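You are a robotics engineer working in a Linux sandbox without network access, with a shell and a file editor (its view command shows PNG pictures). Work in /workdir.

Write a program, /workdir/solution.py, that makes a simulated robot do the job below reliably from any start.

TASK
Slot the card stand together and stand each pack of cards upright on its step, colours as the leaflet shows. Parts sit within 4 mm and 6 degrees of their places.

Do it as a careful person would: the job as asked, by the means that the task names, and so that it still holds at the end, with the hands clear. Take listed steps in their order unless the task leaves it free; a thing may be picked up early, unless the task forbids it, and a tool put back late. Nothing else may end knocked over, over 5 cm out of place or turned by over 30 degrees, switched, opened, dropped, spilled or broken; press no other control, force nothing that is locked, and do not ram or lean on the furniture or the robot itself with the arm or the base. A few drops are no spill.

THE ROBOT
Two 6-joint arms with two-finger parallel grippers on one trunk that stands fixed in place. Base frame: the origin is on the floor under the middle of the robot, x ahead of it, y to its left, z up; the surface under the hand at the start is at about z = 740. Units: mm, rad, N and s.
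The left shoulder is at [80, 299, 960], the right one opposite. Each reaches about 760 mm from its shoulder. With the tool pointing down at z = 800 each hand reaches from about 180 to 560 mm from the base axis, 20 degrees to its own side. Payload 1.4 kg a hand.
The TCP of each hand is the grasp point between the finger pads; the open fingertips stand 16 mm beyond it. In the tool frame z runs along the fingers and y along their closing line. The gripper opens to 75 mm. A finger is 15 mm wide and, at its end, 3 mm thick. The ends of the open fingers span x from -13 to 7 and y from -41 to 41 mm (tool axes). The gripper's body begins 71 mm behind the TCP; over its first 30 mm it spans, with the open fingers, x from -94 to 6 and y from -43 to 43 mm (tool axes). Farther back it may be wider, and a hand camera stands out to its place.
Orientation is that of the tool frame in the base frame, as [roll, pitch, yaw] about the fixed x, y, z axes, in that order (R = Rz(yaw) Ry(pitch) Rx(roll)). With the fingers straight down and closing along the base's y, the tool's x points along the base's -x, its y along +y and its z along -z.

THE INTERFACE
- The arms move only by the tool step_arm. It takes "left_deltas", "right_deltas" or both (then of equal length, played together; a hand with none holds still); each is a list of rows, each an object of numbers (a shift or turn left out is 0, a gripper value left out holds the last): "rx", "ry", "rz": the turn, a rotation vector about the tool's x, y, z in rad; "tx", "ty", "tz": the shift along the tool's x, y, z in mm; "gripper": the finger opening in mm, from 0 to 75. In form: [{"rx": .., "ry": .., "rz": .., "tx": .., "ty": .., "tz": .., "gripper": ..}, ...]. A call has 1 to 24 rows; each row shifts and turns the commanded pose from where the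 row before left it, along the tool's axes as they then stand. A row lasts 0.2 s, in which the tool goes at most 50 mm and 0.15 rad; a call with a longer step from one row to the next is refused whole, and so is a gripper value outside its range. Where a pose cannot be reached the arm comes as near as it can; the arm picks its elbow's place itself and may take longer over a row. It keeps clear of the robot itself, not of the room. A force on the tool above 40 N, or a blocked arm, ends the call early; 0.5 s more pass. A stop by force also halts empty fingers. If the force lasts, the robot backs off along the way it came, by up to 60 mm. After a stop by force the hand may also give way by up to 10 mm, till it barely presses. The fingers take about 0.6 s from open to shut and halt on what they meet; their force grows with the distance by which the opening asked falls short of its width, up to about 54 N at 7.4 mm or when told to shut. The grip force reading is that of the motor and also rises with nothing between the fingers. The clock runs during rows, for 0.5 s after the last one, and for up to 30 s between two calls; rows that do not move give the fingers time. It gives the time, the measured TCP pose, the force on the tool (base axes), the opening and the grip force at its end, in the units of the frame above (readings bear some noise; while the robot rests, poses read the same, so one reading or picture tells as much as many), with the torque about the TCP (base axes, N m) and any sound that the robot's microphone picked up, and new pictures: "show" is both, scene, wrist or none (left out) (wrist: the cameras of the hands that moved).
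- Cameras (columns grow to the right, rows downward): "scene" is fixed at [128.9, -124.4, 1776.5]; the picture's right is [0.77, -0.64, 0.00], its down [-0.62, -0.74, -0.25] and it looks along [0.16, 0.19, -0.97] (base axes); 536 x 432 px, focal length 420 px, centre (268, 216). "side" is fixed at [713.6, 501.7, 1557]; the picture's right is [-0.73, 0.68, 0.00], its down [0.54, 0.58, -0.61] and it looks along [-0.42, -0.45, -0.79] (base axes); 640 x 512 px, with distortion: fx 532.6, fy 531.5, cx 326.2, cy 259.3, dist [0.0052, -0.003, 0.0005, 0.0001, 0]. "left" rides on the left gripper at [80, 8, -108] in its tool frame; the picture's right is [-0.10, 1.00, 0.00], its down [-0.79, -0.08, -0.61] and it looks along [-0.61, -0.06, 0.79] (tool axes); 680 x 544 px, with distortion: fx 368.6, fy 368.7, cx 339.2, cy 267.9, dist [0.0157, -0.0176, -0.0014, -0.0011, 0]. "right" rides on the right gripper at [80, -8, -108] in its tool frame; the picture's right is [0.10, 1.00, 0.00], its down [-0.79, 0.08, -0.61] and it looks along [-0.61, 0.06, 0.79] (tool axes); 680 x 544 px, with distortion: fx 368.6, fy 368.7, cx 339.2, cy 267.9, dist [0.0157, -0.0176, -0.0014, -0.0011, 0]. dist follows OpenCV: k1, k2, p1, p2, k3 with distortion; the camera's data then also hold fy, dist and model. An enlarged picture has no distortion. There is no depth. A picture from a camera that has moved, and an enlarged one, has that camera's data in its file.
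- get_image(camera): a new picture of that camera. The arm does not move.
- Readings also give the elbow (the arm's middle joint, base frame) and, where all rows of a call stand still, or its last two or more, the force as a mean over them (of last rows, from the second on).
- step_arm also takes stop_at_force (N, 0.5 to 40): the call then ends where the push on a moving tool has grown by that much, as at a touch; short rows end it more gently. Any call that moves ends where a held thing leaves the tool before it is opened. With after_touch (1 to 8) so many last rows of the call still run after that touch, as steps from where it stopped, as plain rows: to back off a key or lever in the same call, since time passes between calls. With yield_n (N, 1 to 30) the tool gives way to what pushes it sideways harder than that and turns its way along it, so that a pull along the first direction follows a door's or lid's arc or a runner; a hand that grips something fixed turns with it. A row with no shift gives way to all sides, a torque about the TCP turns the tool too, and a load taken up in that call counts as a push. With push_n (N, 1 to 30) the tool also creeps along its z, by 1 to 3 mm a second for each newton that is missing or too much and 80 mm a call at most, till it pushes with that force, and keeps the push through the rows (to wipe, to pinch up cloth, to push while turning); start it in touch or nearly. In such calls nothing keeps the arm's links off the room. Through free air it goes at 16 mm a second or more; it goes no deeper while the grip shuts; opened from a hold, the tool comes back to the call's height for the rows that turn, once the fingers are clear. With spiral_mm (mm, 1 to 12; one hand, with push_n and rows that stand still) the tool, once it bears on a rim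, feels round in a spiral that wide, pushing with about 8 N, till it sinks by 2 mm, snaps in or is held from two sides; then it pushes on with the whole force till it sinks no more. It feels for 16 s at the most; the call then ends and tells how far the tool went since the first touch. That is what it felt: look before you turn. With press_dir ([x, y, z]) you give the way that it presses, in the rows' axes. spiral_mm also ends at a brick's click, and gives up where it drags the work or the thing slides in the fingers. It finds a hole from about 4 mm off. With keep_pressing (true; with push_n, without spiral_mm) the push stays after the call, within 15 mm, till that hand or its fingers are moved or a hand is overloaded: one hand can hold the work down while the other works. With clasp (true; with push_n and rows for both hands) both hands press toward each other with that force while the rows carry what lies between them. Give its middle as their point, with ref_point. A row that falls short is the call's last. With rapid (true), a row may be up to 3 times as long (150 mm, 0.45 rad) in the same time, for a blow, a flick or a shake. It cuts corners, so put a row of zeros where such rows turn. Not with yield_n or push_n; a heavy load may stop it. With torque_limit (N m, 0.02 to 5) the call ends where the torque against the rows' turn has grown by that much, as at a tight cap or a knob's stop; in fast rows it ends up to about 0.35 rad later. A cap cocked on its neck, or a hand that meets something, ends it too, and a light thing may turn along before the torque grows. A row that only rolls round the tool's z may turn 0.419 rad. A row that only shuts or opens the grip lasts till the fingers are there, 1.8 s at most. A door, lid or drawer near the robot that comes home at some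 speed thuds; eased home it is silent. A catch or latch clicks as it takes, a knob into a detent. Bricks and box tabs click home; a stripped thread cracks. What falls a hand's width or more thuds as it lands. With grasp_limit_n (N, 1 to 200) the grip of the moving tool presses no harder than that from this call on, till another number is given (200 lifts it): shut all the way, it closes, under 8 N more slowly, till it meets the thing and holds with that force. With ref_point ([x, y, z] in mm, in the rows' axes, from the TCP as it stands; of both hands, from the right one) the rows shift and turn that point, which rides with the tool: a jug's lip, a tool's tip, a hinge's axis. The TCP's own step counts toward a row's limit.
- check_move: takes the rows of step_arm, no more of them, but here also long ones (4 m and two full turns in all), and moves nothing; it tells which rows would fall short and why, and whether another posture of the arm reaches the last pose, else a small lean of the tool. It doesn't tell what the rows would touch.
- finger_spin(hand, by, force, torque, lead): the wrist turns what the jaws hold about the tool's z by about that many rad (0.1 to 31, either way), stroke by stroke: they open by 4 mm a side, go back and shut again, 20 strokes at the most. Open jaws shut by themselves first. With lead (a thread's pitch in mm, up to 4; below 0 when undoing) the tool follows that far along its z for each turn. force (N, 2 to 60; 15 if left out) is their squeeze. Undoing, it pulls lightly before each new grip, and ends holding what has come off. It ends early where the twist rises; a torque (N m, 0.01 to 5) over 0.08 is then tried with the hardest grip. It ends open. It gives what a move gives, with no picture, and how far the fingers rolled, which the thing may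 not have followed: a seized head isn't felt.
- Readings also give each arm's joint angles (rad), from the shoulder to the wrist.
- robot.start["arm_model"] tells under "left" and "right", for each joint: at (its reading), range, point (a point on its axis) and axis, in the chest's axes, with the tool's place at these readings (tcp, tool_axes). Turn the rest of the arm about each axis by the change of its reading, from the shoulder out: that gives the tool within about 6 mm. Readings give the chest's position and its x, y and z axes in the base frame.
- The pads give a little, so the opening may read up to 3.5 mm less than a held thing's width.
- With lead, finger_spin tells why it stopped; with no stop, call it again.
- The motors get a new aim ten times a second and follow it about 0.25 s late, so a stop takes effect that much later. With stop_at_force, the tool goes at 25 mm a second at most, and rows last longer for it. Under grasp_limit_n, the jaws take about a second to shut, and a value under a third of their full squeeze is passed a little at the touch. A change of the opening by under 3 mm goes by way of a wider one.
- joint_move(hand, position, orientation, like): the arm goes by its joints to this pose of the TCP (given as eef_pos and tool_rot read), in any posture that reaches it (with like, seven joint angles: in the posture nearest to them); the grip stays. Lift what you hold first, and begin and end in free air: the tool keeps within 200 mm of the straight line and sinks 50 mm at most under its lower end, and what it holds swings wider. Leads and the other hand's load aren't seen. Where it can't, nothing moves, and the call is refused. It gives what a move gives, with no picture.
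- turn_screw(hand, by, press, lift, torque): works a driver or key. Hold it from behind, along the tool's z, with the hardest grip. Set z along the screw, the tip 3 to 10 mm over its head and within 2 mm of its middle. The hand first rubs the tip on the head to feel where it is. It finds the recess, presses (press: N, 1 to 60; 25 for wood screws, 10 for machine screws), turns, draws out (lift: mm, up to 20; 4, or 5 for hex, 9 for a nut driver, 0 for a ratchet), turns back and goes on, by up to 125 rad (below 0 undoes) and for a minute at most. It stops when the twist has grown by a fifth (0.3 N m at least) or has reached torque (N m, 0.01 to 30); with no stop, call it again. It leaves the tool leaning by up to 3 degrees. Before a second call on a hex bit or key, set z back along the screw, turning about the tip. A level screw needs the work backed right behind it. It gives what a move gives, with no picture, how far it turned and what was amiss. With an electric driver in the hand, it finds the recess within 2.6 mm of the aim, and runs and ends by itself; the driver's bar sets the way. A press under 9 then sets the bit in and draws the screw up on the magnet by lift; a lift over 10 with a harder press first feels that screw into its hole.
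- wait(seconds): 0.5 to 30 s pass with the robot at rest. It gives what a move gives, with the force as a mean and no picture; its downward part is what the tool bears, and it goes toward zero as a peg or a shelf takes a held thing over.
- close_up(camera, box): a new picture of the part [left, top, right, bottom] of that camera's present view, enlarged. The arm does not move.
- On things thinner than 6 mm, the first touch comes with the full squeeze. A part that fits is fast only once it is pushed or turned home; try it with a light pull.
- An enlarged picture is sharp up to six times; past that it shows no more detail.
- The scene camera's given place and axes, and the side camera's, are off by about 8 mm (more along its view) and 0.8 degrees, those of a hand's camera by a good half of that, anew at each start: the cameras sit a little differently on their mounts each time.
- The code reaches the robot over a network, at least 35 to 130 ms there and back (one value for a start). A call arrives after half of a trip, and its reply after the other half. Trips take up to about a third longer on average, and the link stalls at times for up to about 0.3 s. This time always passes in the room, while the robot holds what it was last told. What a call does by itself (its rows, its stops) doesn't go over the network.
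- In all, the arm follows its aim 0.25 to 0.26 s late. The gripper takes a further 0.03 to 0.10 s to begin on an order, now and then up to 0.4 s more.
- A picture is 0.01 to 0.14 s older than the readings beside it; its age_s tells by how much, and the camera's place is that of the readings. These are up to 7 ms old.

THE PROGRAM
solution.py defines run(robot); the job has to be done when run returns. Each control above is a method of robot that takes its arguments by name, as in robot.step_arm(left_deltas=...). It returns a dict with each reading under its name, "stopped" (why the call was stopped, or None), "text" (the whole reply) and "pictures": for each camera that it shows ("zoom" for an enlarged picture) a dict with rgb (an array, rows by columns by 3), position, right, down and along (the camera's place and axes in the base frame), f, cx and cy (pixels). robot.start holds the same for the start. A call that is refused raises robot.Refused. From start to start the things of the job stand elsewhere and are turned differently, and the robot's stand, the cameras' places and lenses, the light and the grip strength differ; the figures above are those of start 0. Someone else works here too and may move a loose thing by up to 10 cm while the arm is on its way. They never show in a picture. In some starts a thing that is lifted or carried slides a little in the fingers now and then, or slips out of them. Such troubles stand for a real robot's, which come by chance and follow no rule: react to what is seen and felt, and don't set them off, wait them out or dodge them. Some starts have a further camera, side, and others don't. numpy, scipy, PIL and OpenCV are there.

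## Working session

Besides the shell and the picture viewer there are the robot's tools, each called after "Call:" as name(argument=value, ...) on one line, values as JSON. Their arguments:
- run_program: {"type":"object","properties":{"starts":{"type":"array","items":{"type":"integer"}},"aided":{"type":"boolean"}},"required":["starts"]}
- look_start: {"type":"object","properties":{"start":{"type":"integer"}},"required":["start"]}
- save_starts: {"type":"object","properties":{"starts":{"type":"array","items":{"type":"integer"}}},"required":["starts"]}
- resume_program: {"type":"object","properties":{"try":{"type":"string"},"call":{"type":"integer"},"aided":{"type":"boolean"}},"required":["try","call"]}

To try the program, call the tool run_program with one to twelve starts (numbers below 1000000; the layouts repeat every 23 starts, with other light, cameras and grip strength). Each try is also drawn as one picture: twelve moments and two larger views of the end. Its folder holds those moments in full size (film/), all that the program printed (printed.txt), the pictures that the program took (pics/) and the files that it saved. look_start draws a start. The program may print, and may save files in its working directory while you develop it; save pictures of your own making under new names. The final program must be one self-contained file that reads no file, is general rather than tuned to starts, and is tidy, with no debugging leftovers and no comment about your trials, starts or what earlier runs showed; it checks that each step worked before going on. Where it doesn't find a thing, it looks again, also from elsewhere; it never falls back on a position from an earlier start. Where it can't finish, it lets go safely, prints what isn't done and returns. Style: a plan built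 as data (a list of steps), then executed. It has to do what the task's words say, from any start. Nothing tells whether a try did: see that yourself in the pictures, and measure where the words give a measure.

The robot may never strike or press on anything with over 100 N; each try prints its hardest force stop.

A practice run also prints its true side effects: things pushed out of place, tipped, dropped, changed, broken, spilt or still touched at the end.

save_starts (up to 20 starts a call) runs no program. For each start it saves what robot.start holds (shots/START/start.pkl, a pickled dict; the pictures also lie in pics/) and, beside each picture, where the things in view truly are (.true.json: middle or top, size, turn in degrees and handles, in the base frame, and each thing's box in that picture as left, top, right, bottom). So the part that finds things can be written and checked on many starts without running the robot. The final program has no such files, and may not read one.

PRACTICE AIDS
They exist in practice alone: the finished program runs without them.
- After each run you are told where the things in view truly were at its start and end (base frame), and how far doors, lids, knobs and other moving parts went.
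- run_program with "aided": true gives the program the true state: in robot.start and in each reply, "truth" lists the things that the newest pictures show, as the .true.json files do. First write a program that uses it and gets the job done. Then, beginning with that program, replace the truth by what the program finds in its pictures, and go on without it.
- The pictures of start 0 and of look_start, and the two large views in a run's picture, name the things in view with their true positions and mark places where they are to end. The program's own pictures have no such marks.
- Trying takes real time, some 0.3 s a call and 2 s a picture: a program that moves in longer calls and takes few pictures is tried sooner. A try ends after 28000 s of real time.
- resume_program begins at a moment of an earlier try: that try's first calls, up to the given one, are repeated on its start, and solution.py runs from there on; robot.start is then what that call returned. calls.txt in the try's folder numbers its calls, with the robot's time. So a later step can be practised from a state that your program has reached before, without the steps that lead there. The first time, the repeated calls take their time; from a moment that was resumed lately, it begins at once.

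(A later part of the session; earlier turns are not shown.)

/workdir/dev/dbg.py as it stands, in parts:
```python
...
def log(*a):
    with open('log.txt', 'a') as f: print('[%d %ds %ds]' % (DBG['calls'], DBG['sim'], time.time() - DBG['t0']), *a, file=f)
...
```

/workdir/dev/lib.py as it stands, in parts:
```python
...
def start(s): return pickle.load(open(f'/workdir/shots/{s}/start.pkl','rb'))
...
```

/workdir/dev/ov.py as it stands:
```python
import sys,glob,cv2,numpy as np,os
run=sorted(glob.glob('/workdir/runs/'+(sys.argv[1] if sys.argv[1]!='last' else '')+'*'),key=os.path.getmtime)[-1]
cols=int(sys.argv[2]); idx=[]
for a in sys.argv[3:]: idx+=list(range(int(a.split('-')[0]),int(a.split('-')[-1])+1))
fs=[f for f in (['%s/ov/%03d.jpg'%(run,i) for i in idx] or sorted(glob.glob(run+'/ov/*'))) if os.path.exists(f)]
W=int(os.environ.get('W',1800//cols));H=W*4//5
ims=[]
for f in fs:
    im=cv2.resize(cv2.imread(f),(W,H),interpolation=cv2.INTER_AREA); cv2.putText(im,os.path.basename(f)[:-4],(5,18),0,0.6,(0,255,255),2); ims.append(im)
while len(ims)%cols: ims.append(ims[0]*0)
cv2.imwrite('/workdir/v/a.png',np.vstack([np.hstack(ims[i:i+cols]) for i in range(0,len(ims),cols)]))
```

Call:
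run_program(starts=[1,2,5,10,13,21], aided=true)

```text
start 1: the program crashed; ended at 81 s after 46 calls; force stops 0; side effects: none; picture: runs/015_start1/film.png
truly, at the start (base frame, mm): card stand base middle [507.0, 34.0, 749.0], turned 112.0 degrees; stepped cheek middle [500.0, 393.0, 838.0], turned -90.0 degrees; stepped cheek middle [529.0, -312.0, 838.0], turned -78.0 degrees; teal name slat middle [400.0, 275.0, 790.0], turned -90.0 degrees; plain slat middle [440.0, 275.0, 790.0], turned -90.0 degrees; plain slat middle [480.0, 275.0, 790.0], turned -90.0 degrees; plain slat middle [520.0, 275.0, 790.0], turned -90.0 degrees; plain slat middle [560.0, 275.0, 790.0], turned -90.0 degrees; plain slat middle [600.0, 275.0, 790.0], turned -90.0 degrees; yellow notecard pack middle [506.0, -199.0, 793.0], turned -78.0 degrees; pink notecard pack middle [602.0, -179.0, 793.0], turned -78.0 degrees; green notecard pack middle [410.0, -218.0, 793.0], turned -78.0 degrees; purple notecard pack middle [458.0, -209.0, 793.0], turned -78.0 degrees; blue notecard pack middle [554.0, -189.0, 793.0], turned -78.0 degrees; card pack tray middle [513.0, -234.0, 756.0], turned -78.0 degrees; slat tray middle [500.0, 305.0, 756.0], turned -90.0 degrees
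truly, at the end (base frame, mm): card stand base middle [452.0, 36.0, 749.0], turned 113.0 degrees; stepped cheek middle [500.0, 393.0, 838.0], turned -90.0 degrees; stepped cheek middle [529.0, -312.0, 838.0], turned -78.0 degrees; teal name slat middle [400.0, 275.0, 790.0], turned -90.0 degrees; plain slat middle [440.0, 275.0, 790.0], turned -90.0 degrees; plain slat middle [480.0, 275.0, 790.0], turned -90.0 degrees; plain slat middle [520.0, 275.0, 790.0], turned -90.0 degrees; plain slat middle [560.0, 275.0, 790.0], turned -90.0 degrees; plain slat middle [600.0, 275.0, 790.0], turned -90.0 degrees; yellow notecard pack middle [506.0, -199.0, 793.0], turned -78.0 degrees; pink notecard pack middle [602.0, -179.0, 793.0], turned -78.0 degrees; green notecard pack middle [410.0, -218.0, 793.0], turned -78.0 degrees; purple notecard pack middle [458.0, -209.0, 793.0], turned -78.0 degrees; blue notecard pack middle [554.0, -189.0, 793.0], turned -78.0 degrees; slat tray middle [500.0, 305.0, 756.0], turned -90.0 degrees; card pack tray middle [513.0, -234.0, 756.0], turned -78.0 degrees
Traceback (most recent call last):
  File "solution.py", line 1487, in run
    try: _run(Spy(robot))
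         ~~~~^^^^^^^^^^^^
  File "solution.py", line 1425, in run
    step.action(bench, *step.arguments)
    ~~~~~~~~~~~^^^^^^^^^^^^^^^^^^^^^^^^
  File "solution.py", line 1167, in set_out_base
    arm.run([arm.posture(frame @ shift(z=12) @ inverse(arm.hold)) for frame in way[1:]])
    ~~~~~~~^^^^^^^^^^^^^^^^^^^^^^^^^^^^^^^^^^^^^^^^^^^^^^^^^^^^^^^^^^^^^^^^^^^^^^^^^^^^^
  File "solution.py", line 828, in run
    raise Trouble(f"the {self.name} arm stopped: {reply['stopped'] or 'out of reach'}")
<run_path>.Trouble: the left arm stopped: stopped in row 11 (left hand): the held thing left the tool; the commanded pose is now the measured one

start 2: the program ran to its end; ended at 1219 s after 539 calls; force stops 0; side effects: none; picture: runs/015_start2/film.png
truly, at the start (base frame, mm): card stand base middle [409.0, 52.0, 749.0], turned 82.0 degrees; stepped cheek middle [444.0, 401.0, 838.0], turned -90.0 degrees; stepped cheek middle [486.0, -288.0, 838.0], turned -78.0 degrees; teal name slat middle [344.0, 283.0, 790.0], turned -90.0 degrees; plain slat middle [384.0, 283.0, 790.0], turned -90.0 degrees; plain slat middle [424.0, 283.0, 790.0], turned -90.0 degrees; plain slat middle [464.0, 283.0, 790.0], turned -90.0 degrees; plain slat middle [504.0, 283.0, 790.0], turned -90.0 degrees; plain slat middle [544.0, 283.0, 790.0], turned -90.0 degrees; yellow notecard pack middle [462.0, -174.0, 793.0], turned -78.0 degrees; pink notecard pack middle [558.0, -154.0, 793.0], turned -78.0 degrees; green notecard pack middle [366.0, -194.0, 793.0], turned -78.0 degrees; purple notecard pack middle [414.0, -184.0, 793.0], turned -78.0 degrees; blue notecard pack middle [510.0, -164.0, 793.0], turned -78.0 degrees; slat tray middle [444.0, 313.0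, 756.0], turned -90.0 degrees; card pack tray middle [470.0, -209.0, 756.0], turned -78.0 degrees
truly, at the end (base frame, mm): card stand base middle [385.0, 25.0, 749.0], turned -90.0 degrees; stepped cheek middle [385.0, 70.0, 837.0], turned -90.0 degrees; stepped cheek middle [386.0, -20.0, 837.0], turned -90.0 degrees; teal name slat middle [333.0, 25.0, 802.0], turned -89.0 degrees; plain slat middle [354.0, 25.0, 828.0], turned -89.0 degrees; plain slat middle [375.0, 25.0, 854.0], turned -89.0 degrees; plain slat middle [396.0, 25.0, 880.0], turned -90.0 degrees; plain slat middle [416.0, 25.0, 906.0], turned -90.0 degrees; plain slat middle [438.0, 25.0, 932.0], turned -90.0 degrees; yellow notecard pack middle [342.0, 27.0, 859.0], turned -89.0 degrees; pink notecard pack middle [363.0, 26.0, 885.0], turned -89.0 degrees; green notecard pack middle [384.0, 26.0, 911.0], turned -89.0 degrees; purple notecard pack middle [405.0, 24.0, 937.0], turned -90.0 degrees; blue notecard pack middle [424.0, 24.0, 963.0], turned -90.0 degrees; slat tray middle [444.0, 313.0, 756.0], turned -90.0 degrees; card pack tray middle [470.0, -210.0, 756.0], turned -78.0 degrees

start 5: the program crashed; ended at 1084 s after 477 calls; force stops 0; side effects: stand pack purple is still touched; picture: runs/015_start5/film.png
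truly, at the start (base frame, mm): card stand base middle [509.0, 69.0, 749.0], turned -161.0 degrees; stepped cheek middle [475.0, 459.0, 838.0], turned -113.0 degrees; stepped cheek middle [457.0, -259.0, 838.0], turned -93.0 degrees; teal name slat middle [338.0, 388.0, 790.0], turned -113.0 degrees; plain slat middle [375.0, 373.0, 790.0], turned -113.0 degrees; plain slat middle [412.0, 357.0, 790.0], turned -113.0 degrees; plain slat middle [448.0, 342.0, 790.0], turned -113.0 degrees; plain slat middle [485.0, 327.0, 790.0], turned -113.0 degrees; plain slat middle [522.0, 311.0, 790.0], turned -113.0 degrees; yellow notecard pack middle [463.0, -143.0, 793.0], turned -93.0 degrees; pink notecard pack middle [561.0, -148.0, 793.0], turned -93.0 degrees; green notecard pack middle [365.0, -138.0, 793.0], turned -93.0 degrees; purple notecard pack middle [414.0, -141.0, 793.0], turned -93.0 degrees; blue notecard pack middle [512.0, -146.0, 793.0], turned -93.0 degrees; slat tray middle [442.0, 377.0, 756.0], turned -113.0 degrees; card pack tray middle [461.0, -179.0, 756.0], turned -93.0 degrees
truly, at the end (base frame, mm): card stand base middle [373.0, 61.0, 749.0], turned -89.0 degrees; stepped cheek middle [372.0, 106.0, 838.0], turned -89.0 degrees; stepped cheek middle [374.0, 16.0, 838.0], turned -89.0 degrees; teal name slat middle [320.0, 60.0, 802.0], turned -89.0 degrees; plain slat middle [341.0, 61.0, 828.0], turned -89.0 degrees; plain slat middle [362.0, 61.0, 854.0], turned -89.0 degrees; plain slat middle [383.0, 62.0, 880.0], turned -89.0 degrees; plain slat middle [405.0, 62.0, 906.0], turned -89.0 degrees; plain slat middle [426.0, 63.0, 932.0], turned -89.0 degrees; yellow notecard pack middle [328.0, 63.0, 859.0], turned -89.0 degrees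; pink notecard pack middle [349.0, 60.0, 885.0], turned -89.0 degrees; green notecard pack middle [371.0, 63.0, 911.0], turned -89.0 degrees; purple notecard pack middle [391.0, 63.0, 939.0], turned -88.0 degrees; blue notecard pack middle [511.0, -145.0, 793.0], turned -93.0 degrees; card pack tray middle [461.0, -179.0, 756.0], turned -93.0 degrees; slat tray middle [441.0, 377.0, 756.0], turned -113.0 degrees
Traceback (most recent call last):
  File "solution.py", line 1487, in run
    try: _run(Spy(robot))
         ~~~~^^^^^^^^^^^^
  File "solution.py", line 1425, in run
    step.action(bench, *step.arguments)
    ~~~~~~~~~~~^^^^^^^^^^^^^^^^^^^^^^^^
  File "solution.py", line 1375, in install
    insert(bench, arm, part, seat)
    ~~~~~~^^^^^^^^^^^^^^^^^^^^^^^^
  File "solution.py", line 1361, in insert
    if np.all(off_place(bench, arm, part, seat) < (3.2, 1.6)):
              ~~~~~~~~~^^^^^^^^^^^^^^^^^^^^^^^^
  File "solution.py", line 1314, in off_place
    return np.abs(watch(bench, arm, part, seat, on_table([part], 2.0, 0.7))[:, :2].mean(0))
                  ~~~~~^^^^^^^^^^^^^^^^^^^^^^^^^^^^^^^^^^^^^^^^^^^^^^^^^^^^
  File "solution.py", line 1301, in watch
    raise Trouble(f"the {part.name} or the stand is not seen where it should be")
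<run_path>.Trouble: the pack or the stand is not seen where it should be

start 10: the program crashed; ended at 1174 s after 501 calls; force stops 0; side effects: stand pack yellow is still touched; picture: runs/015_start10/film.png
truly, at the start (base frame, mm): card stand base middle [395.0, -131.0, 749.0], turned 92.0 degrees; stepped cheek middle [486.0, 248.0, 838.0], turned -85.0 degrees; stepped cheek middle [508.0, -455.0, 838.0], turned -92.0 degrees; teal name slat middle [397.0, 122.0, 790.0], turned -85.0 degrees; plain slat middle [437.0, 125.0, 790.0], turned -85.0 degrees; plain slat middle [477.0, 129.0, 790.0], turned -85.0 degrees; plain slat middle [517.0, 132.0, 790.0], turned -85.0 degrees; plain slat middle [556.0, 136.0, 790.0], turned -85.0 degrees; plain slat middle [596.0, 139.0, 790.0], turned -85.0 degrees; yellow notecard pack middle [511.0, -339.0, 793.0], turned -92.0 degrees; pink notecard pack middle [609.0, -342.0, 793.0], turned -92.0 degrees; green notecard pack middle [413.0, -336.0, 793.0], turned -92.0 degrees; purple notecard pack middle [462.0, -338.0, 793.0], turned -92.0 degrees; blue notecard pack middle [560.0, -340.0, 793.0], turned -92.0 degrees; slat tray middle [494.0, 160.0, 756.0], turned -85.0 degrees; card pack tray middle [510.0, -375.0, 756.0], turned -92.0 degrees
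truly, at the end (base frame, mm): card stand base middle [408.0, -89.0, 749.0], turned -90.0 degrees; stepped cheek middle [408.0, -43.0, 837.0], turned -90.0 degrees; stepped cheek middle [408.0, -133.0, 837.0], turned -90.0 degrees; teal name slat middle [356.0, -88.0, 802.0], turned -90.0 degrees; plain slat middle [377.0, -88.0, 828.0], turned -90.0 degrees; plain slat middle [398.0, -88.0, 854.0], turned -90.0 degrees; plain slat middle [419.0, -88.0, 880.0], turned -90.0 degrees; plain slat middle [440.0, -88.0, 906.0], turned -90.0 degrees; plain slat middle [461.0, -88.0, 932.0], turned -90.0 degrees; yellow notecard pack middle [371.0, -89.0, 915.0], turned -92.0 degrees; pink notecard pack middle [609.0, -342.0, 793.0], turned -92.0 degrees; green notecard pack middle [413.0, -336.0, 793.0], turned -92.0 degrees; purple notecard pack middle [462.0, -338.0, 793.0], turned -92.0 degrees; blue notecard pack middle [560.0, -340.0, 793.0], turned -92.0 degrees; slat tray middle [494.0, 160.0, 756.0], turned -85.0 degrees; card pack tray middle [510.0, -375.0, 756.0], turned -92.0 degrees
Traceback (most recent call last):
  File "solution.py", line 1487, in run
    try: _run(Spy(robot))
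         ~~~~^^^^^^^^^^^^
  File "solution.py", line 1425, in run
    step.action(bench, *step.arguments)
    ~~~~~~~~~~~^^^^^^^^^^^^^^^^^^^^^^^^
  File "solution.py", line 1375, in install
    insert(bench, arm, part, seat)
    ~~~~~~^^^^^^^^^^^^^^^^^^^^^^^^
  File "solution.py", line 1365, in insert
    raise Trouble(f"the {part.name} does not go in")
<run_path>.Trouble: the pack does not go in

start 13: the program crashed; ended at 995 s after 453 calls; force stops 0; side effects: none; picture: runs/015_start13/film.png
truly, at the start (base frame, mm): card stand base middle [439.0, -100.0, 749.0], turned -64.0 degrees; stepped cheek middle [500.0, 254.0, 838.0], turned -90.0 degrees; stepped cheek middle [508.0, -469.0, 838.0], turned -85.0 degrees; teal name slat middle [399.0, 136.0, 790.0], turned -90.0 degrees; plain slat middle [439.0, 136.0, 790.0], turned -90.0 degrees; plain slat middle [479.0, 136.0, 790.0], turned -90.0 degrees; plain slat middle [519.0, 135.0, 790.0], turned -90.0 degrees; plain slat middle [559.0, 135.0, 790.0], turned -90.0 degrees; plain slat middle [599.0, 135.0, 790.0], turned -90.0 degrees; yellow notecard pack middle [499.0, -353.0, 793.0], turned -85.0 degrees; pink notecard pack middle [596.0, -345.0, 793.0], turned -85.0 degrees; green notecard pack middle [401.0, -361.0, 793.0], turned -85.0 degrees; purple notecard pack middle [450.0, -357.0, 793.0], turned -85.0 degrees; blue notecard pack middle [547.0, -349.0, 793.0], turned -85.0 degrees; slat tray middle [500.0, 166.0, 756.0], turned -90.0 degrees; card pack tray middle [501.0, -389.0, 756.0], turned -85.0 degrees
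truly, at the end (base frame, mm): card stand base middle [405.0, -71.0, 749.0], turned -90.0 degrees; stepped cheek middle [405.0, -26.0, 837.0], turned -90.0 degrees; stepped cheek middle [405.0, -116.0, 837.0], turned -90.0 degrees; teal name slat middle [353.0, -71.0, 802.0], turned -90.0 degrees; plain slat middle [374.0, -71.0, 828.0], turned -90.0 degrees; plain slat middle [394.0, -71.0, 854.0], turned -90.0 degrees; plain slat middle [416.0, -71.0, 880.0], turned -91.0 degrees; plain slat middle [436.0, -72.0, 906.0], turned -90.0 degrees; plain slat middle [457.0, -72.0, 932.0], turned -90.0 degrees; yellow notecard pack middle [362.0, -70.0, 859.0], turned -90.0 degrees; pink notecard pack middle [383.0, -70.0, 885.0], turned -90.0 degrees; green notecard pack middle [403.0, -70.0, 911.0], turned -90.0 degrees; purple notecard pack middle [450.0, -357.0, 793.0], turned -85.0 degrees; blue notecard pack middle [547.0, -349.0, 793.0], turned -85.0 degrees; slat tray middle [499.0, 166.0, 756.0], turned -90.0 degrees; card pack tray middle [501.0, -389.0, 756.0], turned -85.0 degrees
Traceback (most recent call last):
  File "solution.py", line 1487, in run
    try: _run(Spy(robot))
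         ~~~~^^^^^^^^^^^^
  File "solution.py", line 1425, in run
    step.action(bench, *step.arguments)
    ~~~~~~~~~~~^^^^^^^^^^^^^^^^^^^^^^^^
  File "solution.py", line 1381, in install
    raise Trouble(f"the {part.name} does not sit in its place")
<run_path>.Trouble: the pack does not sit in its place

start 21: the program ran to its end; ended at 1247 s after 555 calls; force stops 0; side effects: none; picture: runs/015_start21/film.png
truly, at the start (base frame, mm): card stand base middle [329.0, 70.0, 749.0], turned 99.0 degrees; stepped cheek middle [398.0, 437.0, 838.0], turned -93.0 degrees; stepped cheek middle [400.0, -257.0, 838.0], turned -85.0 degrees; teal name slat middle [292.0, 325.0, 790.0], turned -93.0 degrees; plain slat middle [332.0, 323.0, 790.0], turned -93.0 degrees; plain slat middle [372.0, 321.0, 790.0], turned -93.0 degrees; plain slat middle [412.0, 319.0, 790.0], turned -93.0 degrees; plain slat middle [452.0, 316.0, 790.0], turned -93.0 degrees; plain slat middle [492.0, 314.0, 790.0], turned -93.0 degrees; yellow notecard pack middle [391.0, -141.0, 793.0], turned -85.0 degrees; pink notecard pack middle [489.0, -133.0, 793.0], turned -85.0 degrees; green notecard pack middle [293.0, -149.0, 793.0], turned -85.0 degrees; purple notecard pack middle [342.0, -145.0, 793.0], turned -85.0 degrees; blue notecard pack middle [440.0, -137.0, 793.0], turned -85.0 degrees; slat tray middle [393.0, 350.0, 756.0], turned -93.0 degrees; card pack tray middle [394.0, -177.0, 756.0], turned -85.0 degrees
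truly, at the end (base frame, mm): card stand base middle [358.0, 62.0, 749.0], turned -90.0 degrees; stepped cheek middle [358.0, 107.0, 837.0], turned -90.0 degrees; stepped cheek middle [359.0, 17.0, 837.0], turned -90.0 degrees; teal name slat middle [306.0, 61.0, 802.0], turned -90.0 degrees; plain slat middle [327.0, 62.0, 828.0], turned -90.0 degrees; plain slat middle [348.0, 62.0, 854.0], turned -90.0 degrees; plain slat middle [369.0, 62.0, 880.0], turned -90.0 degrees; plain slat middle [390.0, 62.0, 906.0], turned -90.0 degrees; plain slat middle [411.0, 62.0, 932.0], turned -89.0 degrees; yellow notecard pack middle [317.0, 61.0, 859.0], turned -90.0 degrees; pink notecard pack middle [337.0, 63.0, 885.0], turned -90.0 degrees; green notecard pack middle [358.0, 62.0, 911.0], turned -89.0 degrees; purple notecard pack middle [378.0, 62.0, 937.0], turned -89.0 degrees; blue notecard pack middle [401.0, 63.0, 963.0], turned -89.0 degrees; slat tray middle [393.0, 350.0, 756.0], turned -93.0 degrees; card pack tray middle [394.0, -177.0, 756.0], turned -85.0 degrees
```

```bash
cd /workdir; for s in 1 2 5 10 13 21; do grep '^\[' runs/015_start$s/log.txt | tail -1 | cut -c1-30; grep -c . runs/015_start$s/log.txt; grep -e LOST -e 'TEXT' runs/015_start$s/log.txt | cut -c1-200; done; echo; sed -n '/STEP set out/,/Traceback/p' runs/015_start1/log.txt | grep -v shot | cut -c1-200; tail -3 runs/015_start1/calls.txt | cut -c1-300;  echo; sed -n '/step 4/,/Traceback/p' runs/015_start5/log.txt | grep -e watch -e shot | tail -12| cut -c1-150; echo;  sed -n '/step 3/,/Traceback/p' runs/015_start13/log.txt | grep -e watch -e shot | tail -12| cut -c1-150; echo;  sed -n '/step 1/,/Traceback/p' runs/015_start10/log.txt | grep -e watch  -e shot| head -24| cut -c1-150
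```

```text
[46 80s 59s] Traceback (most r
62
[46 80s 59s]    TEXT ['stopped in row 11 (left hand): the held thing left the tool; the commanded pose is now the measured one']
[538 1214s 1032s]    travel ri
684
[477 1083s 946s] Traceback (mo
625
[501 1173s 1044s] Traceback (m
648
[453 994s 850s] Traceback (mos
585
[554 1241s 1077s]    travel ri
707

[32 41s 36s] STEP set out the base
[32 41s 37s]   base plan 23.51337644177597 [ 38.39 -67.7    7.44] from [ 502.06   35.93 -158.07] goal [406.37   1.59   0.  ]
[32 41s 37s]    travel left via 1 checks 6 ends [60.   50.93] goal [-0.46  0.85  1.23  1.02 -0.06 -0.84]
[34 45s 39s]    located left moved [ 0.08  0.9   1.08 -0.04  0.16  0.09] prior [6.29 6.08 5.74 1.29 1.29 0.99]
[36 54s 43s]    settle left 2.73 sag [-0.72  2.69  2.28 -2.23 -0.05  0.48]
[37 59s 45s]    settle left 1.56 sag [-0.11  0.28  4.59 -2.25 -0.27 -0.84]
[38 59s 46s]    located left moved [ 1.14 -1.    0.32 -0.04 -0.24  0.22] prior [4.03 3.99 3.04 0.67 0.69 0.76]
[38 59s 46s]   base aim [ 1.03 -0.11 -0.78 -0.05 -0.27  0.01]
[40 63s 49s]    located left moved [-0.6   0.58  0.18  0.02 -0.05 -0.08] prior [3.48 3.46 2.56 0.56 0.57 0.69]
[40 63s 49s]   base dip [-0.55  0.21  0.76 -0.14  0.15 -0.04]
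[41 65s 50s]   base grip 36.4
[41 65s 50s]   load sag [ -0.24  18.81  10.91  18.08 -11.35   1.82]
[42 71s 53s] TRUE move card stand base [507.  34. 749. 112.] [503.  37. 752. 112.]
[43 72s 54s]    settle left 9.88 sag [-1.01 17.1   7.16 -0.62 -8.27 -0.94]
[45 78s 57s]    settle left 8.73 sag [ -0.83  28.93   5.44  17.31 -10.78   6.83]
[46 80s 59s] TRUE move card stand base [503.  37. 752. 112.] [452.  36. 749. 113.]
[46 80s 59s]    TEXT ['stopped in row 11 (left hand): the held thing left the tool; the commanded pose is now the measured one']
[46 80s 59s] Traceback (most recent call last):
44 77.4 s step_arm
45 78.1 s step_arm
46 80.7 s step_arm

[464 1059s 908s]   watch [ 4.08  0.73  2.59  0.05 -0.65 -0.14] F [-1.3 -1.1 -1.2]
[466 1061s 912s]    shot 152 [0.85] [774 655 114 107]
[466 1061s 912s]   watch [ 6.58  4.13 -1.39  0.82 -1.22 -0.1 ] F [-0.6 -0.1  0.8]
[467 1061s 914s]    shot 153 [0.73] [771 662 118  86]
[467 1061s 914s]   watch [ 2.81  3.7   0.    0.   -0.   -1.25] F [-0.6 -0.1  0.8]
[471 1072s 929s]    shot 154 [0.85] [776 658 121 118]
[471 1072s 929s]   watch [ 2.6   2.65 -0.29  1.35 -1.36  1.73] F [0.9 0.7 0.3]
[472 1072s 931s]    shot 155 [0.5 0.5 0.5 0.5] [776 664 119  60]
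[472 1072s 931s]   watch [ 0.71  1.61 -0.    0.   -0.    1.07] F [0.9 0.7 0.3]
[476 1083s 944s]    shot 156 [0.89] [775 689 126 116]
[476 1083s 944s]   watch [ 2.63  1.55 -0.45  1.75 -1.77  0.13] F [2.3 1.2 2.3]
[477 1083s 946s]    shot 157 [0.45 0.45 0.45 0.45] [775 693 121  54]

[440 965s 822s]    shot 145 [0.95] [598 570 158 151]
[440 965s 822s]   watch [-2.03 -3.22 78.1   1.07 -0.71 -0.08] F [-2.8 -1.6 -2.8]
[442 970s 827s]    shot 146 [0.93] [604 564 175 167]
[442 970s 827s]   watch [-5.37 -1.05 68.79 -0.44  0.6  -0.18] F [ 3.   1.7 -0.9]
[446 983s 837s]    shot 147 [0.9] [751 678 131 126]
[446 983s 837s]   watch [ 2.61 -2.64 15.91 -1.53 -1.07 -1.84] F [3.3 1.3 1.4]
[448 987s 843s]    shot 148 [0.82] [836 682 133 131]
[448 987s 843s]   watch [ 0.15  0.48 -0.16  0.29 -0.55  0.05] F [2.1 0.5 1.6]
[449 987s 845s]    shot 149 [0.82] [835 682 134 128]
[449 987s 845s]   watch [-0.84  0.41 -0.    0.   -0.   -0.14] F [2.1 0.5 1.6]
[453 994s 850s]    shot 150 [0.87] [890 774 151 142]
[453 994s 850s]   watch [-2.74  2.56  0.   -0.   -0.    1.12] F [-1.3  0.6 -0.3]

[390 887s 733s]    shot 125 [0.89] [659 587]
[393 894s 737s]    shot 126 [0.82] [674 555]
[401 914s 750s]    shot 127 [0.9] [507 457]
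[403 920s 755s]    shot 128 [0.95] [686 654 152 149]
[403 920s 755s]   watch [-2.24 -7.03 87.27 -1.25 -1.27 -1.2 ] F [-2.6 -2.3 -3.5]
[406 926s 760s]    shot 129 [0.95] [720 686 168 160]
[406 926s 760s]   watch [-4.95 -0.34 68.59 -0.24  0.32  0.14] F [ 0.2 -0.5 -0.6]
[410 938s 771s]    shot 130 [0.96] [815 783 141 135]
[410 938s 771s]   watch [-0.1  -0.14 17.77  0.48  1.07  0.4 ] F [1.1 1.9 0.3]
[412 943s 777s]    shot 131 [0.93] [845 787 129 126]
[412 943s 777s]   watch [-2.69 -0.29  1.74  0.43  0.65  0.24] F [1.3 1.2 3.8]
[414 946s 782s]    shot 132 [0.92] [836 773 130 125]
[414 946s 782s]   watch [-2.87  0.15  1.9   0.54 -0.23  0.03] F [-0.5 -0.1  4.6]
[416 948s 786s]    shot 133 [0.9] [834 747 130 126]
[416 948s 786s]   watch [-2.8   0.43  1.93  0.67 -0.53 -0.02] F [ 0.3  1.6 12.2]
[419 959s 795s]    shot 134 [0.94] [722 681 167 160]
[419 959s 795s]   watch [-1.57 -2.59 68.37 -1.14 -1.02 -0.9 ] F [ 0.5  0.4 -0.2]
[421 965s 800s]    shot 135 [0.93] [752 703 167 162]
[421 965s 800s]   watch [-3.41 -1.19 71.45 -0.43  0.22 -0.69] F [-1.2 -0.8 -1.5]
[425 977s 812s]    shot 136 [0.9] [819 739 137 135]
[425 977s 812s]   watch [-1.33 -0.5  16.61  0.33  1.18  0.56] F [-0.1 -0.5 -1.2]
[427 982s 819s]    shot 137 [0.91] [842 769 129 121]
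[427 982s 819s]   watch [-2.87 -0.58  2.06  0.32  0.34 -0.12] F [2.2 0.4 3.3]
[429 984s 823s]    shot 138 [0.9] [839 758 130 122]
```

```bash
cd /workdir && cat > dev/rep.py <<'E'
# rep.py RUN : one line per start and the odd events
import sys,glob,re,numpy as np
def nums(l): return np.array([float(x) for x in re.findall(r'\[([^\]]*)\]',l)[1].split()])
for d in sorted(glob.glob('/workdir/runs/%s*'%sys.argv[1]),key=lambda d:int(re.findall(r'start(\d+)',d)[0])):
    L=[l.rstrip() for l in open(d+'/log.txt')]; T=lambda l:int(l.split()[1][:-1])
    S=[l for l in L if 'STEP' in l]; last=[l for l in L if l.startswith('[')][-1]
    sh=[nums(l).max() for l in L if ' shot ' in l]
    print(d.split('_')[-1],'steps',' '.join(str(T(b)-T(a)) for a,b in zip(S,S[1:]+[last])),'| match min %.2f p10 %.2f'%(min(sh),np.percentile(sh,10)), '' if L[-1].startswith('[') else L[-1][-70:])
    st=''
    for l in L:
        if 'STEP' in l: st=l.split('STEP')[1][-24:]
        if not l.startswith('['): continue
        odd=any(k in l for k in('LOST','TEXT','TROUBLE','NOT DONE'))
        if 'hold moved' in l: v=nums(l); odd=np.linalg.norm(v[:3])>7.5 or np.abs(v[3:]).max()>2.5
        if 'located' in l: v=nums(l); p=np.array([float(x) for x in re.findall(r'\[([^\]]*)\]',l)[2].split()]); odd=np.linalg.norm(v/p)>2.5
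        if 'TRUE move' in l: odd='base' not in st or 'tray' in l
        if odd: print('    ',st,l[:150])
E
python3 dev/rep.py 015
```

```text
start1 steps 39 | match min 0.66 p10 0.88 
      set out the base [46 80s 59s]    TEXT ['stopped in row 11 (left hand): the held thing left the tool; the commanded pose is now the measured one']
start2 steps 129 94 58 77 70 77 66 66 117 94 84 84 76 84 | match min 0.64 p10 0.82 
     in slat 4 from the front [263 577s 506s]    hold moved [  1.79   0.78 -11.    -0.48   0.02  -0.19] base [361.91  37.44] 0.18
start5 steps 66 68 74 69 76 79 81 67 122 84 82 84 92 | match min 0.45 p10 0.77 
     in slat 4 from the front [242 521s 476s]    hold moved [-0.44 -3.82 -3.11 -3.11  0.12  0.06] base [357.24  55.82] -0.02
     stand its pack on step 4 [453 1025s 877s]    hold moved [  2.63   0.29 -10.68  -0.51   0.21  -0.74] base [354.43  57.24] 0.04
start10 steps 121 60 61 64 79 76 65 84 236 290 | match min 0.73 p10 0.87 
     stand its pack on step 1 [501 1173s 1044s]    hold moved [ 2.43 -5.01  1.16 -2.51 -0.41 -1.19] base [399.9  -75.52] 0.18
start13 steps 50 95 72 69 64 75 74 86 146 73 87 65 | match min 0.70 p10 0.84 
      slot in the right cheek [66 125s 94s]    hold moved [  7.2    0.81 -20.14   0.11  -3.36  -0.35] base [405.31 -62.26] 0.13
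     in slat 5 from the front [276 575s 505s]    hold moved [-1.23 -1.31 -7.54 -0.73  0.09 -0.09] base [403.76 -63.91] -0.14
     stand its pack on step 1 [376 806s 694s]    hold moved [  4.58  -0.36 -19.43   0.     0.03   0.24] base [404.5  -63.56] -0.49
     stand its pack on step 3 [440 965s 822s]    hold moved [ 1.51  1.66 -8.03  1.26  0.11  0.11] base [404.52 -63.27] -0.26
start21 steps 124 68 76 67 151 72 68 71 82 80 73 81 78 112 | match min 0.61 p10 0.85 
     in slat 2 from the front [225 491s 453s] TRUE move card stand base [359.  59. 750. -90.] [358.  62. 749. -90.]
```

```bash
cd /workdir && cat > dev/slides.py <<'E'
import sys,glob,re,numpy as np
def nums(l): return np.array([float(x) for x in re.findall(r'\[([^\]]*)\]',l)[1].split()])
for d in sorted(sum([glob.glob('/workdir/runs/%s*'%a) for a in sys.argv[1:]],[])):
    out=[]
    for l in open(d+'/log.txt'):
        if 'gripped' in l: out.append('|'); first=1
        if 'hold moved' in l:
            z=nums(l)[2]
            if first: out.append('%.0f'%z)
            elif z<-2.2: out.append('(%.0f)'%z)
            first=0
    print(d.split('_')[-1],''.join(out))
E
python3 dev/slides.py 014 015; grep -B7 -A1 -e '-19.43' -e '-20.14' runs/015_start13/log.txt | cut -c1-150; grep -e 'lift' -e gripped runs/015_start13/log.txt | sed -n '1,4p;33,36p' | cut -c1-100;  python3 dev/ov.py 015_start13 2 $(grep -B1 -e '-19.43' -e '-20.14' runs/015_start13/log.txt | grep shot | awk '{print $5}')
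```

```text
start11 |3|1|-0|-5|-1|-1|-1|-2|-2(-2)(-5)
start1 
start10 |0|-1|-2|-3|-2|-3|-3|-2|-1(-2)(-3)(-2)(-3)(-3)(-2)
start13 |-20|-1|-2|-5|-4|-2|-2(-8)|-3|-19|-1(-4)|-8
start2 |-1|1|-2|-2|-1|-11|-1|-1|-2|-1|-2|-1(-2)|-1
start21 |-0|-0|-0|-1|-0|1|1|0|-2|-1|-2|-1|-2
start5 |-2|1(-4)|-2|-1|-2|-1(-3)|-2|-2(-3)|-3|-0|-3|-11
[62 116s 83s]   lift [-2.63  0.49 -0.35] [-0.1  0.6 -0.6]
[62 116s 83s]    viewpoint left 136 32 357 -2
[62 116s 83s]    travel left via 0 checks 0 ends [60. 60.] goal [-0.93  0.02  1.91  0.64 -0.08 -0.25]
[64 120s 88s]    shot 24 [0.96] [168 162]
[64 120s 88s]    located left moved [ 1.5  -0.03  0.76 -0.33  0.08  0.24] prior [7.41 5.79 5.26 1.26 1.43 1.01]
[64 120s 89s]    travel right via 2 checks 52 ends [25.67 33.  ] goal [0.47 0.49 1.48 0.91 0.12 0.42]
[66 125s 94s]    shot 25 [0.96] [280 270 313 310]
[66 125s 94s]    hold moved [  7.2    0.81 -20.14   0.11  -3.36  -0.35] base [405.31 -62.26] 0.13
[66 125s 94s]   watch [ 2.56 -1.94 21.47 -0.02 -2.13 -0.22] F [ 2.4  0.8 -0.7]
--
[372 798s 686s]   lift [-1.16  0.4  -3.21] [-3.7  0.9 -3.8]
[372 798s 686s]    viewpoint left 139 32 340 0
[372 798s 686s]    travel left via 0 checks 0 ends [50.96 60.  ] goal [-1.   -0.16  1.79  0.94 -0.16 -0.33]
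[374 801s 689s]    shot 124 [0.89] [491 437]
[374 801s 689s]    located left moved [ 0.92 -1.06 -0.2   0.08 -0.25  0.21] prior [4.37 3.8  3.41 0.79 0.87 0.8 ]
[374 801s 690s]    travel right via 2 checks 111 ends [36.71 28.42] goal [ 0.69  0.39  1.32  1.29 -0.14 -0.89]
[376 806s 694s]    shot 125 [0.96] [660 635 165 159]
[376 806s 694s]    hold moved [  4.58  -0.36 -19.43   0.     0.03   0.24] base [404.5  -63.56] -0.49
[376 806s 694s]   watch [-5.87 -5.86 65.94 -0.09  0.32  0.48] F [-1.5 -1.9 -2. ]
[59 110s 76s]   gripped 5.7 q [-0.34  0.9   0.96  1.01 -0.1  -0.44]
[60 112s 79s]   lift [-0.93 -0.84 -4.93] [ 1.7 -0.8 -0.8]
[61 114s 81s]   lift [-4.02 -0.47 -1.86] [-0.5 -0.1 -0.5]
[62 116s 83s]   lift [-2.63  0.49 -0.35] [-0.1  0.6 -0.6]
[369 789s 680s]   gripped 11.5 q [-0.09  0.74  1.38  1.03 -0.18 -1.78]
[370 791s 682s]   lift [ 0.23  0.45 -5.77] [ 1.7  0.2 -2.4]
[371 794s 683s]   lift [-1.32  1.13 -5.55] [-4.4  0.6 -2.1]
[372 798s 686s]   lift [-1.16  0.4  -3.21] [-3.7  0.9 -3.8]
```

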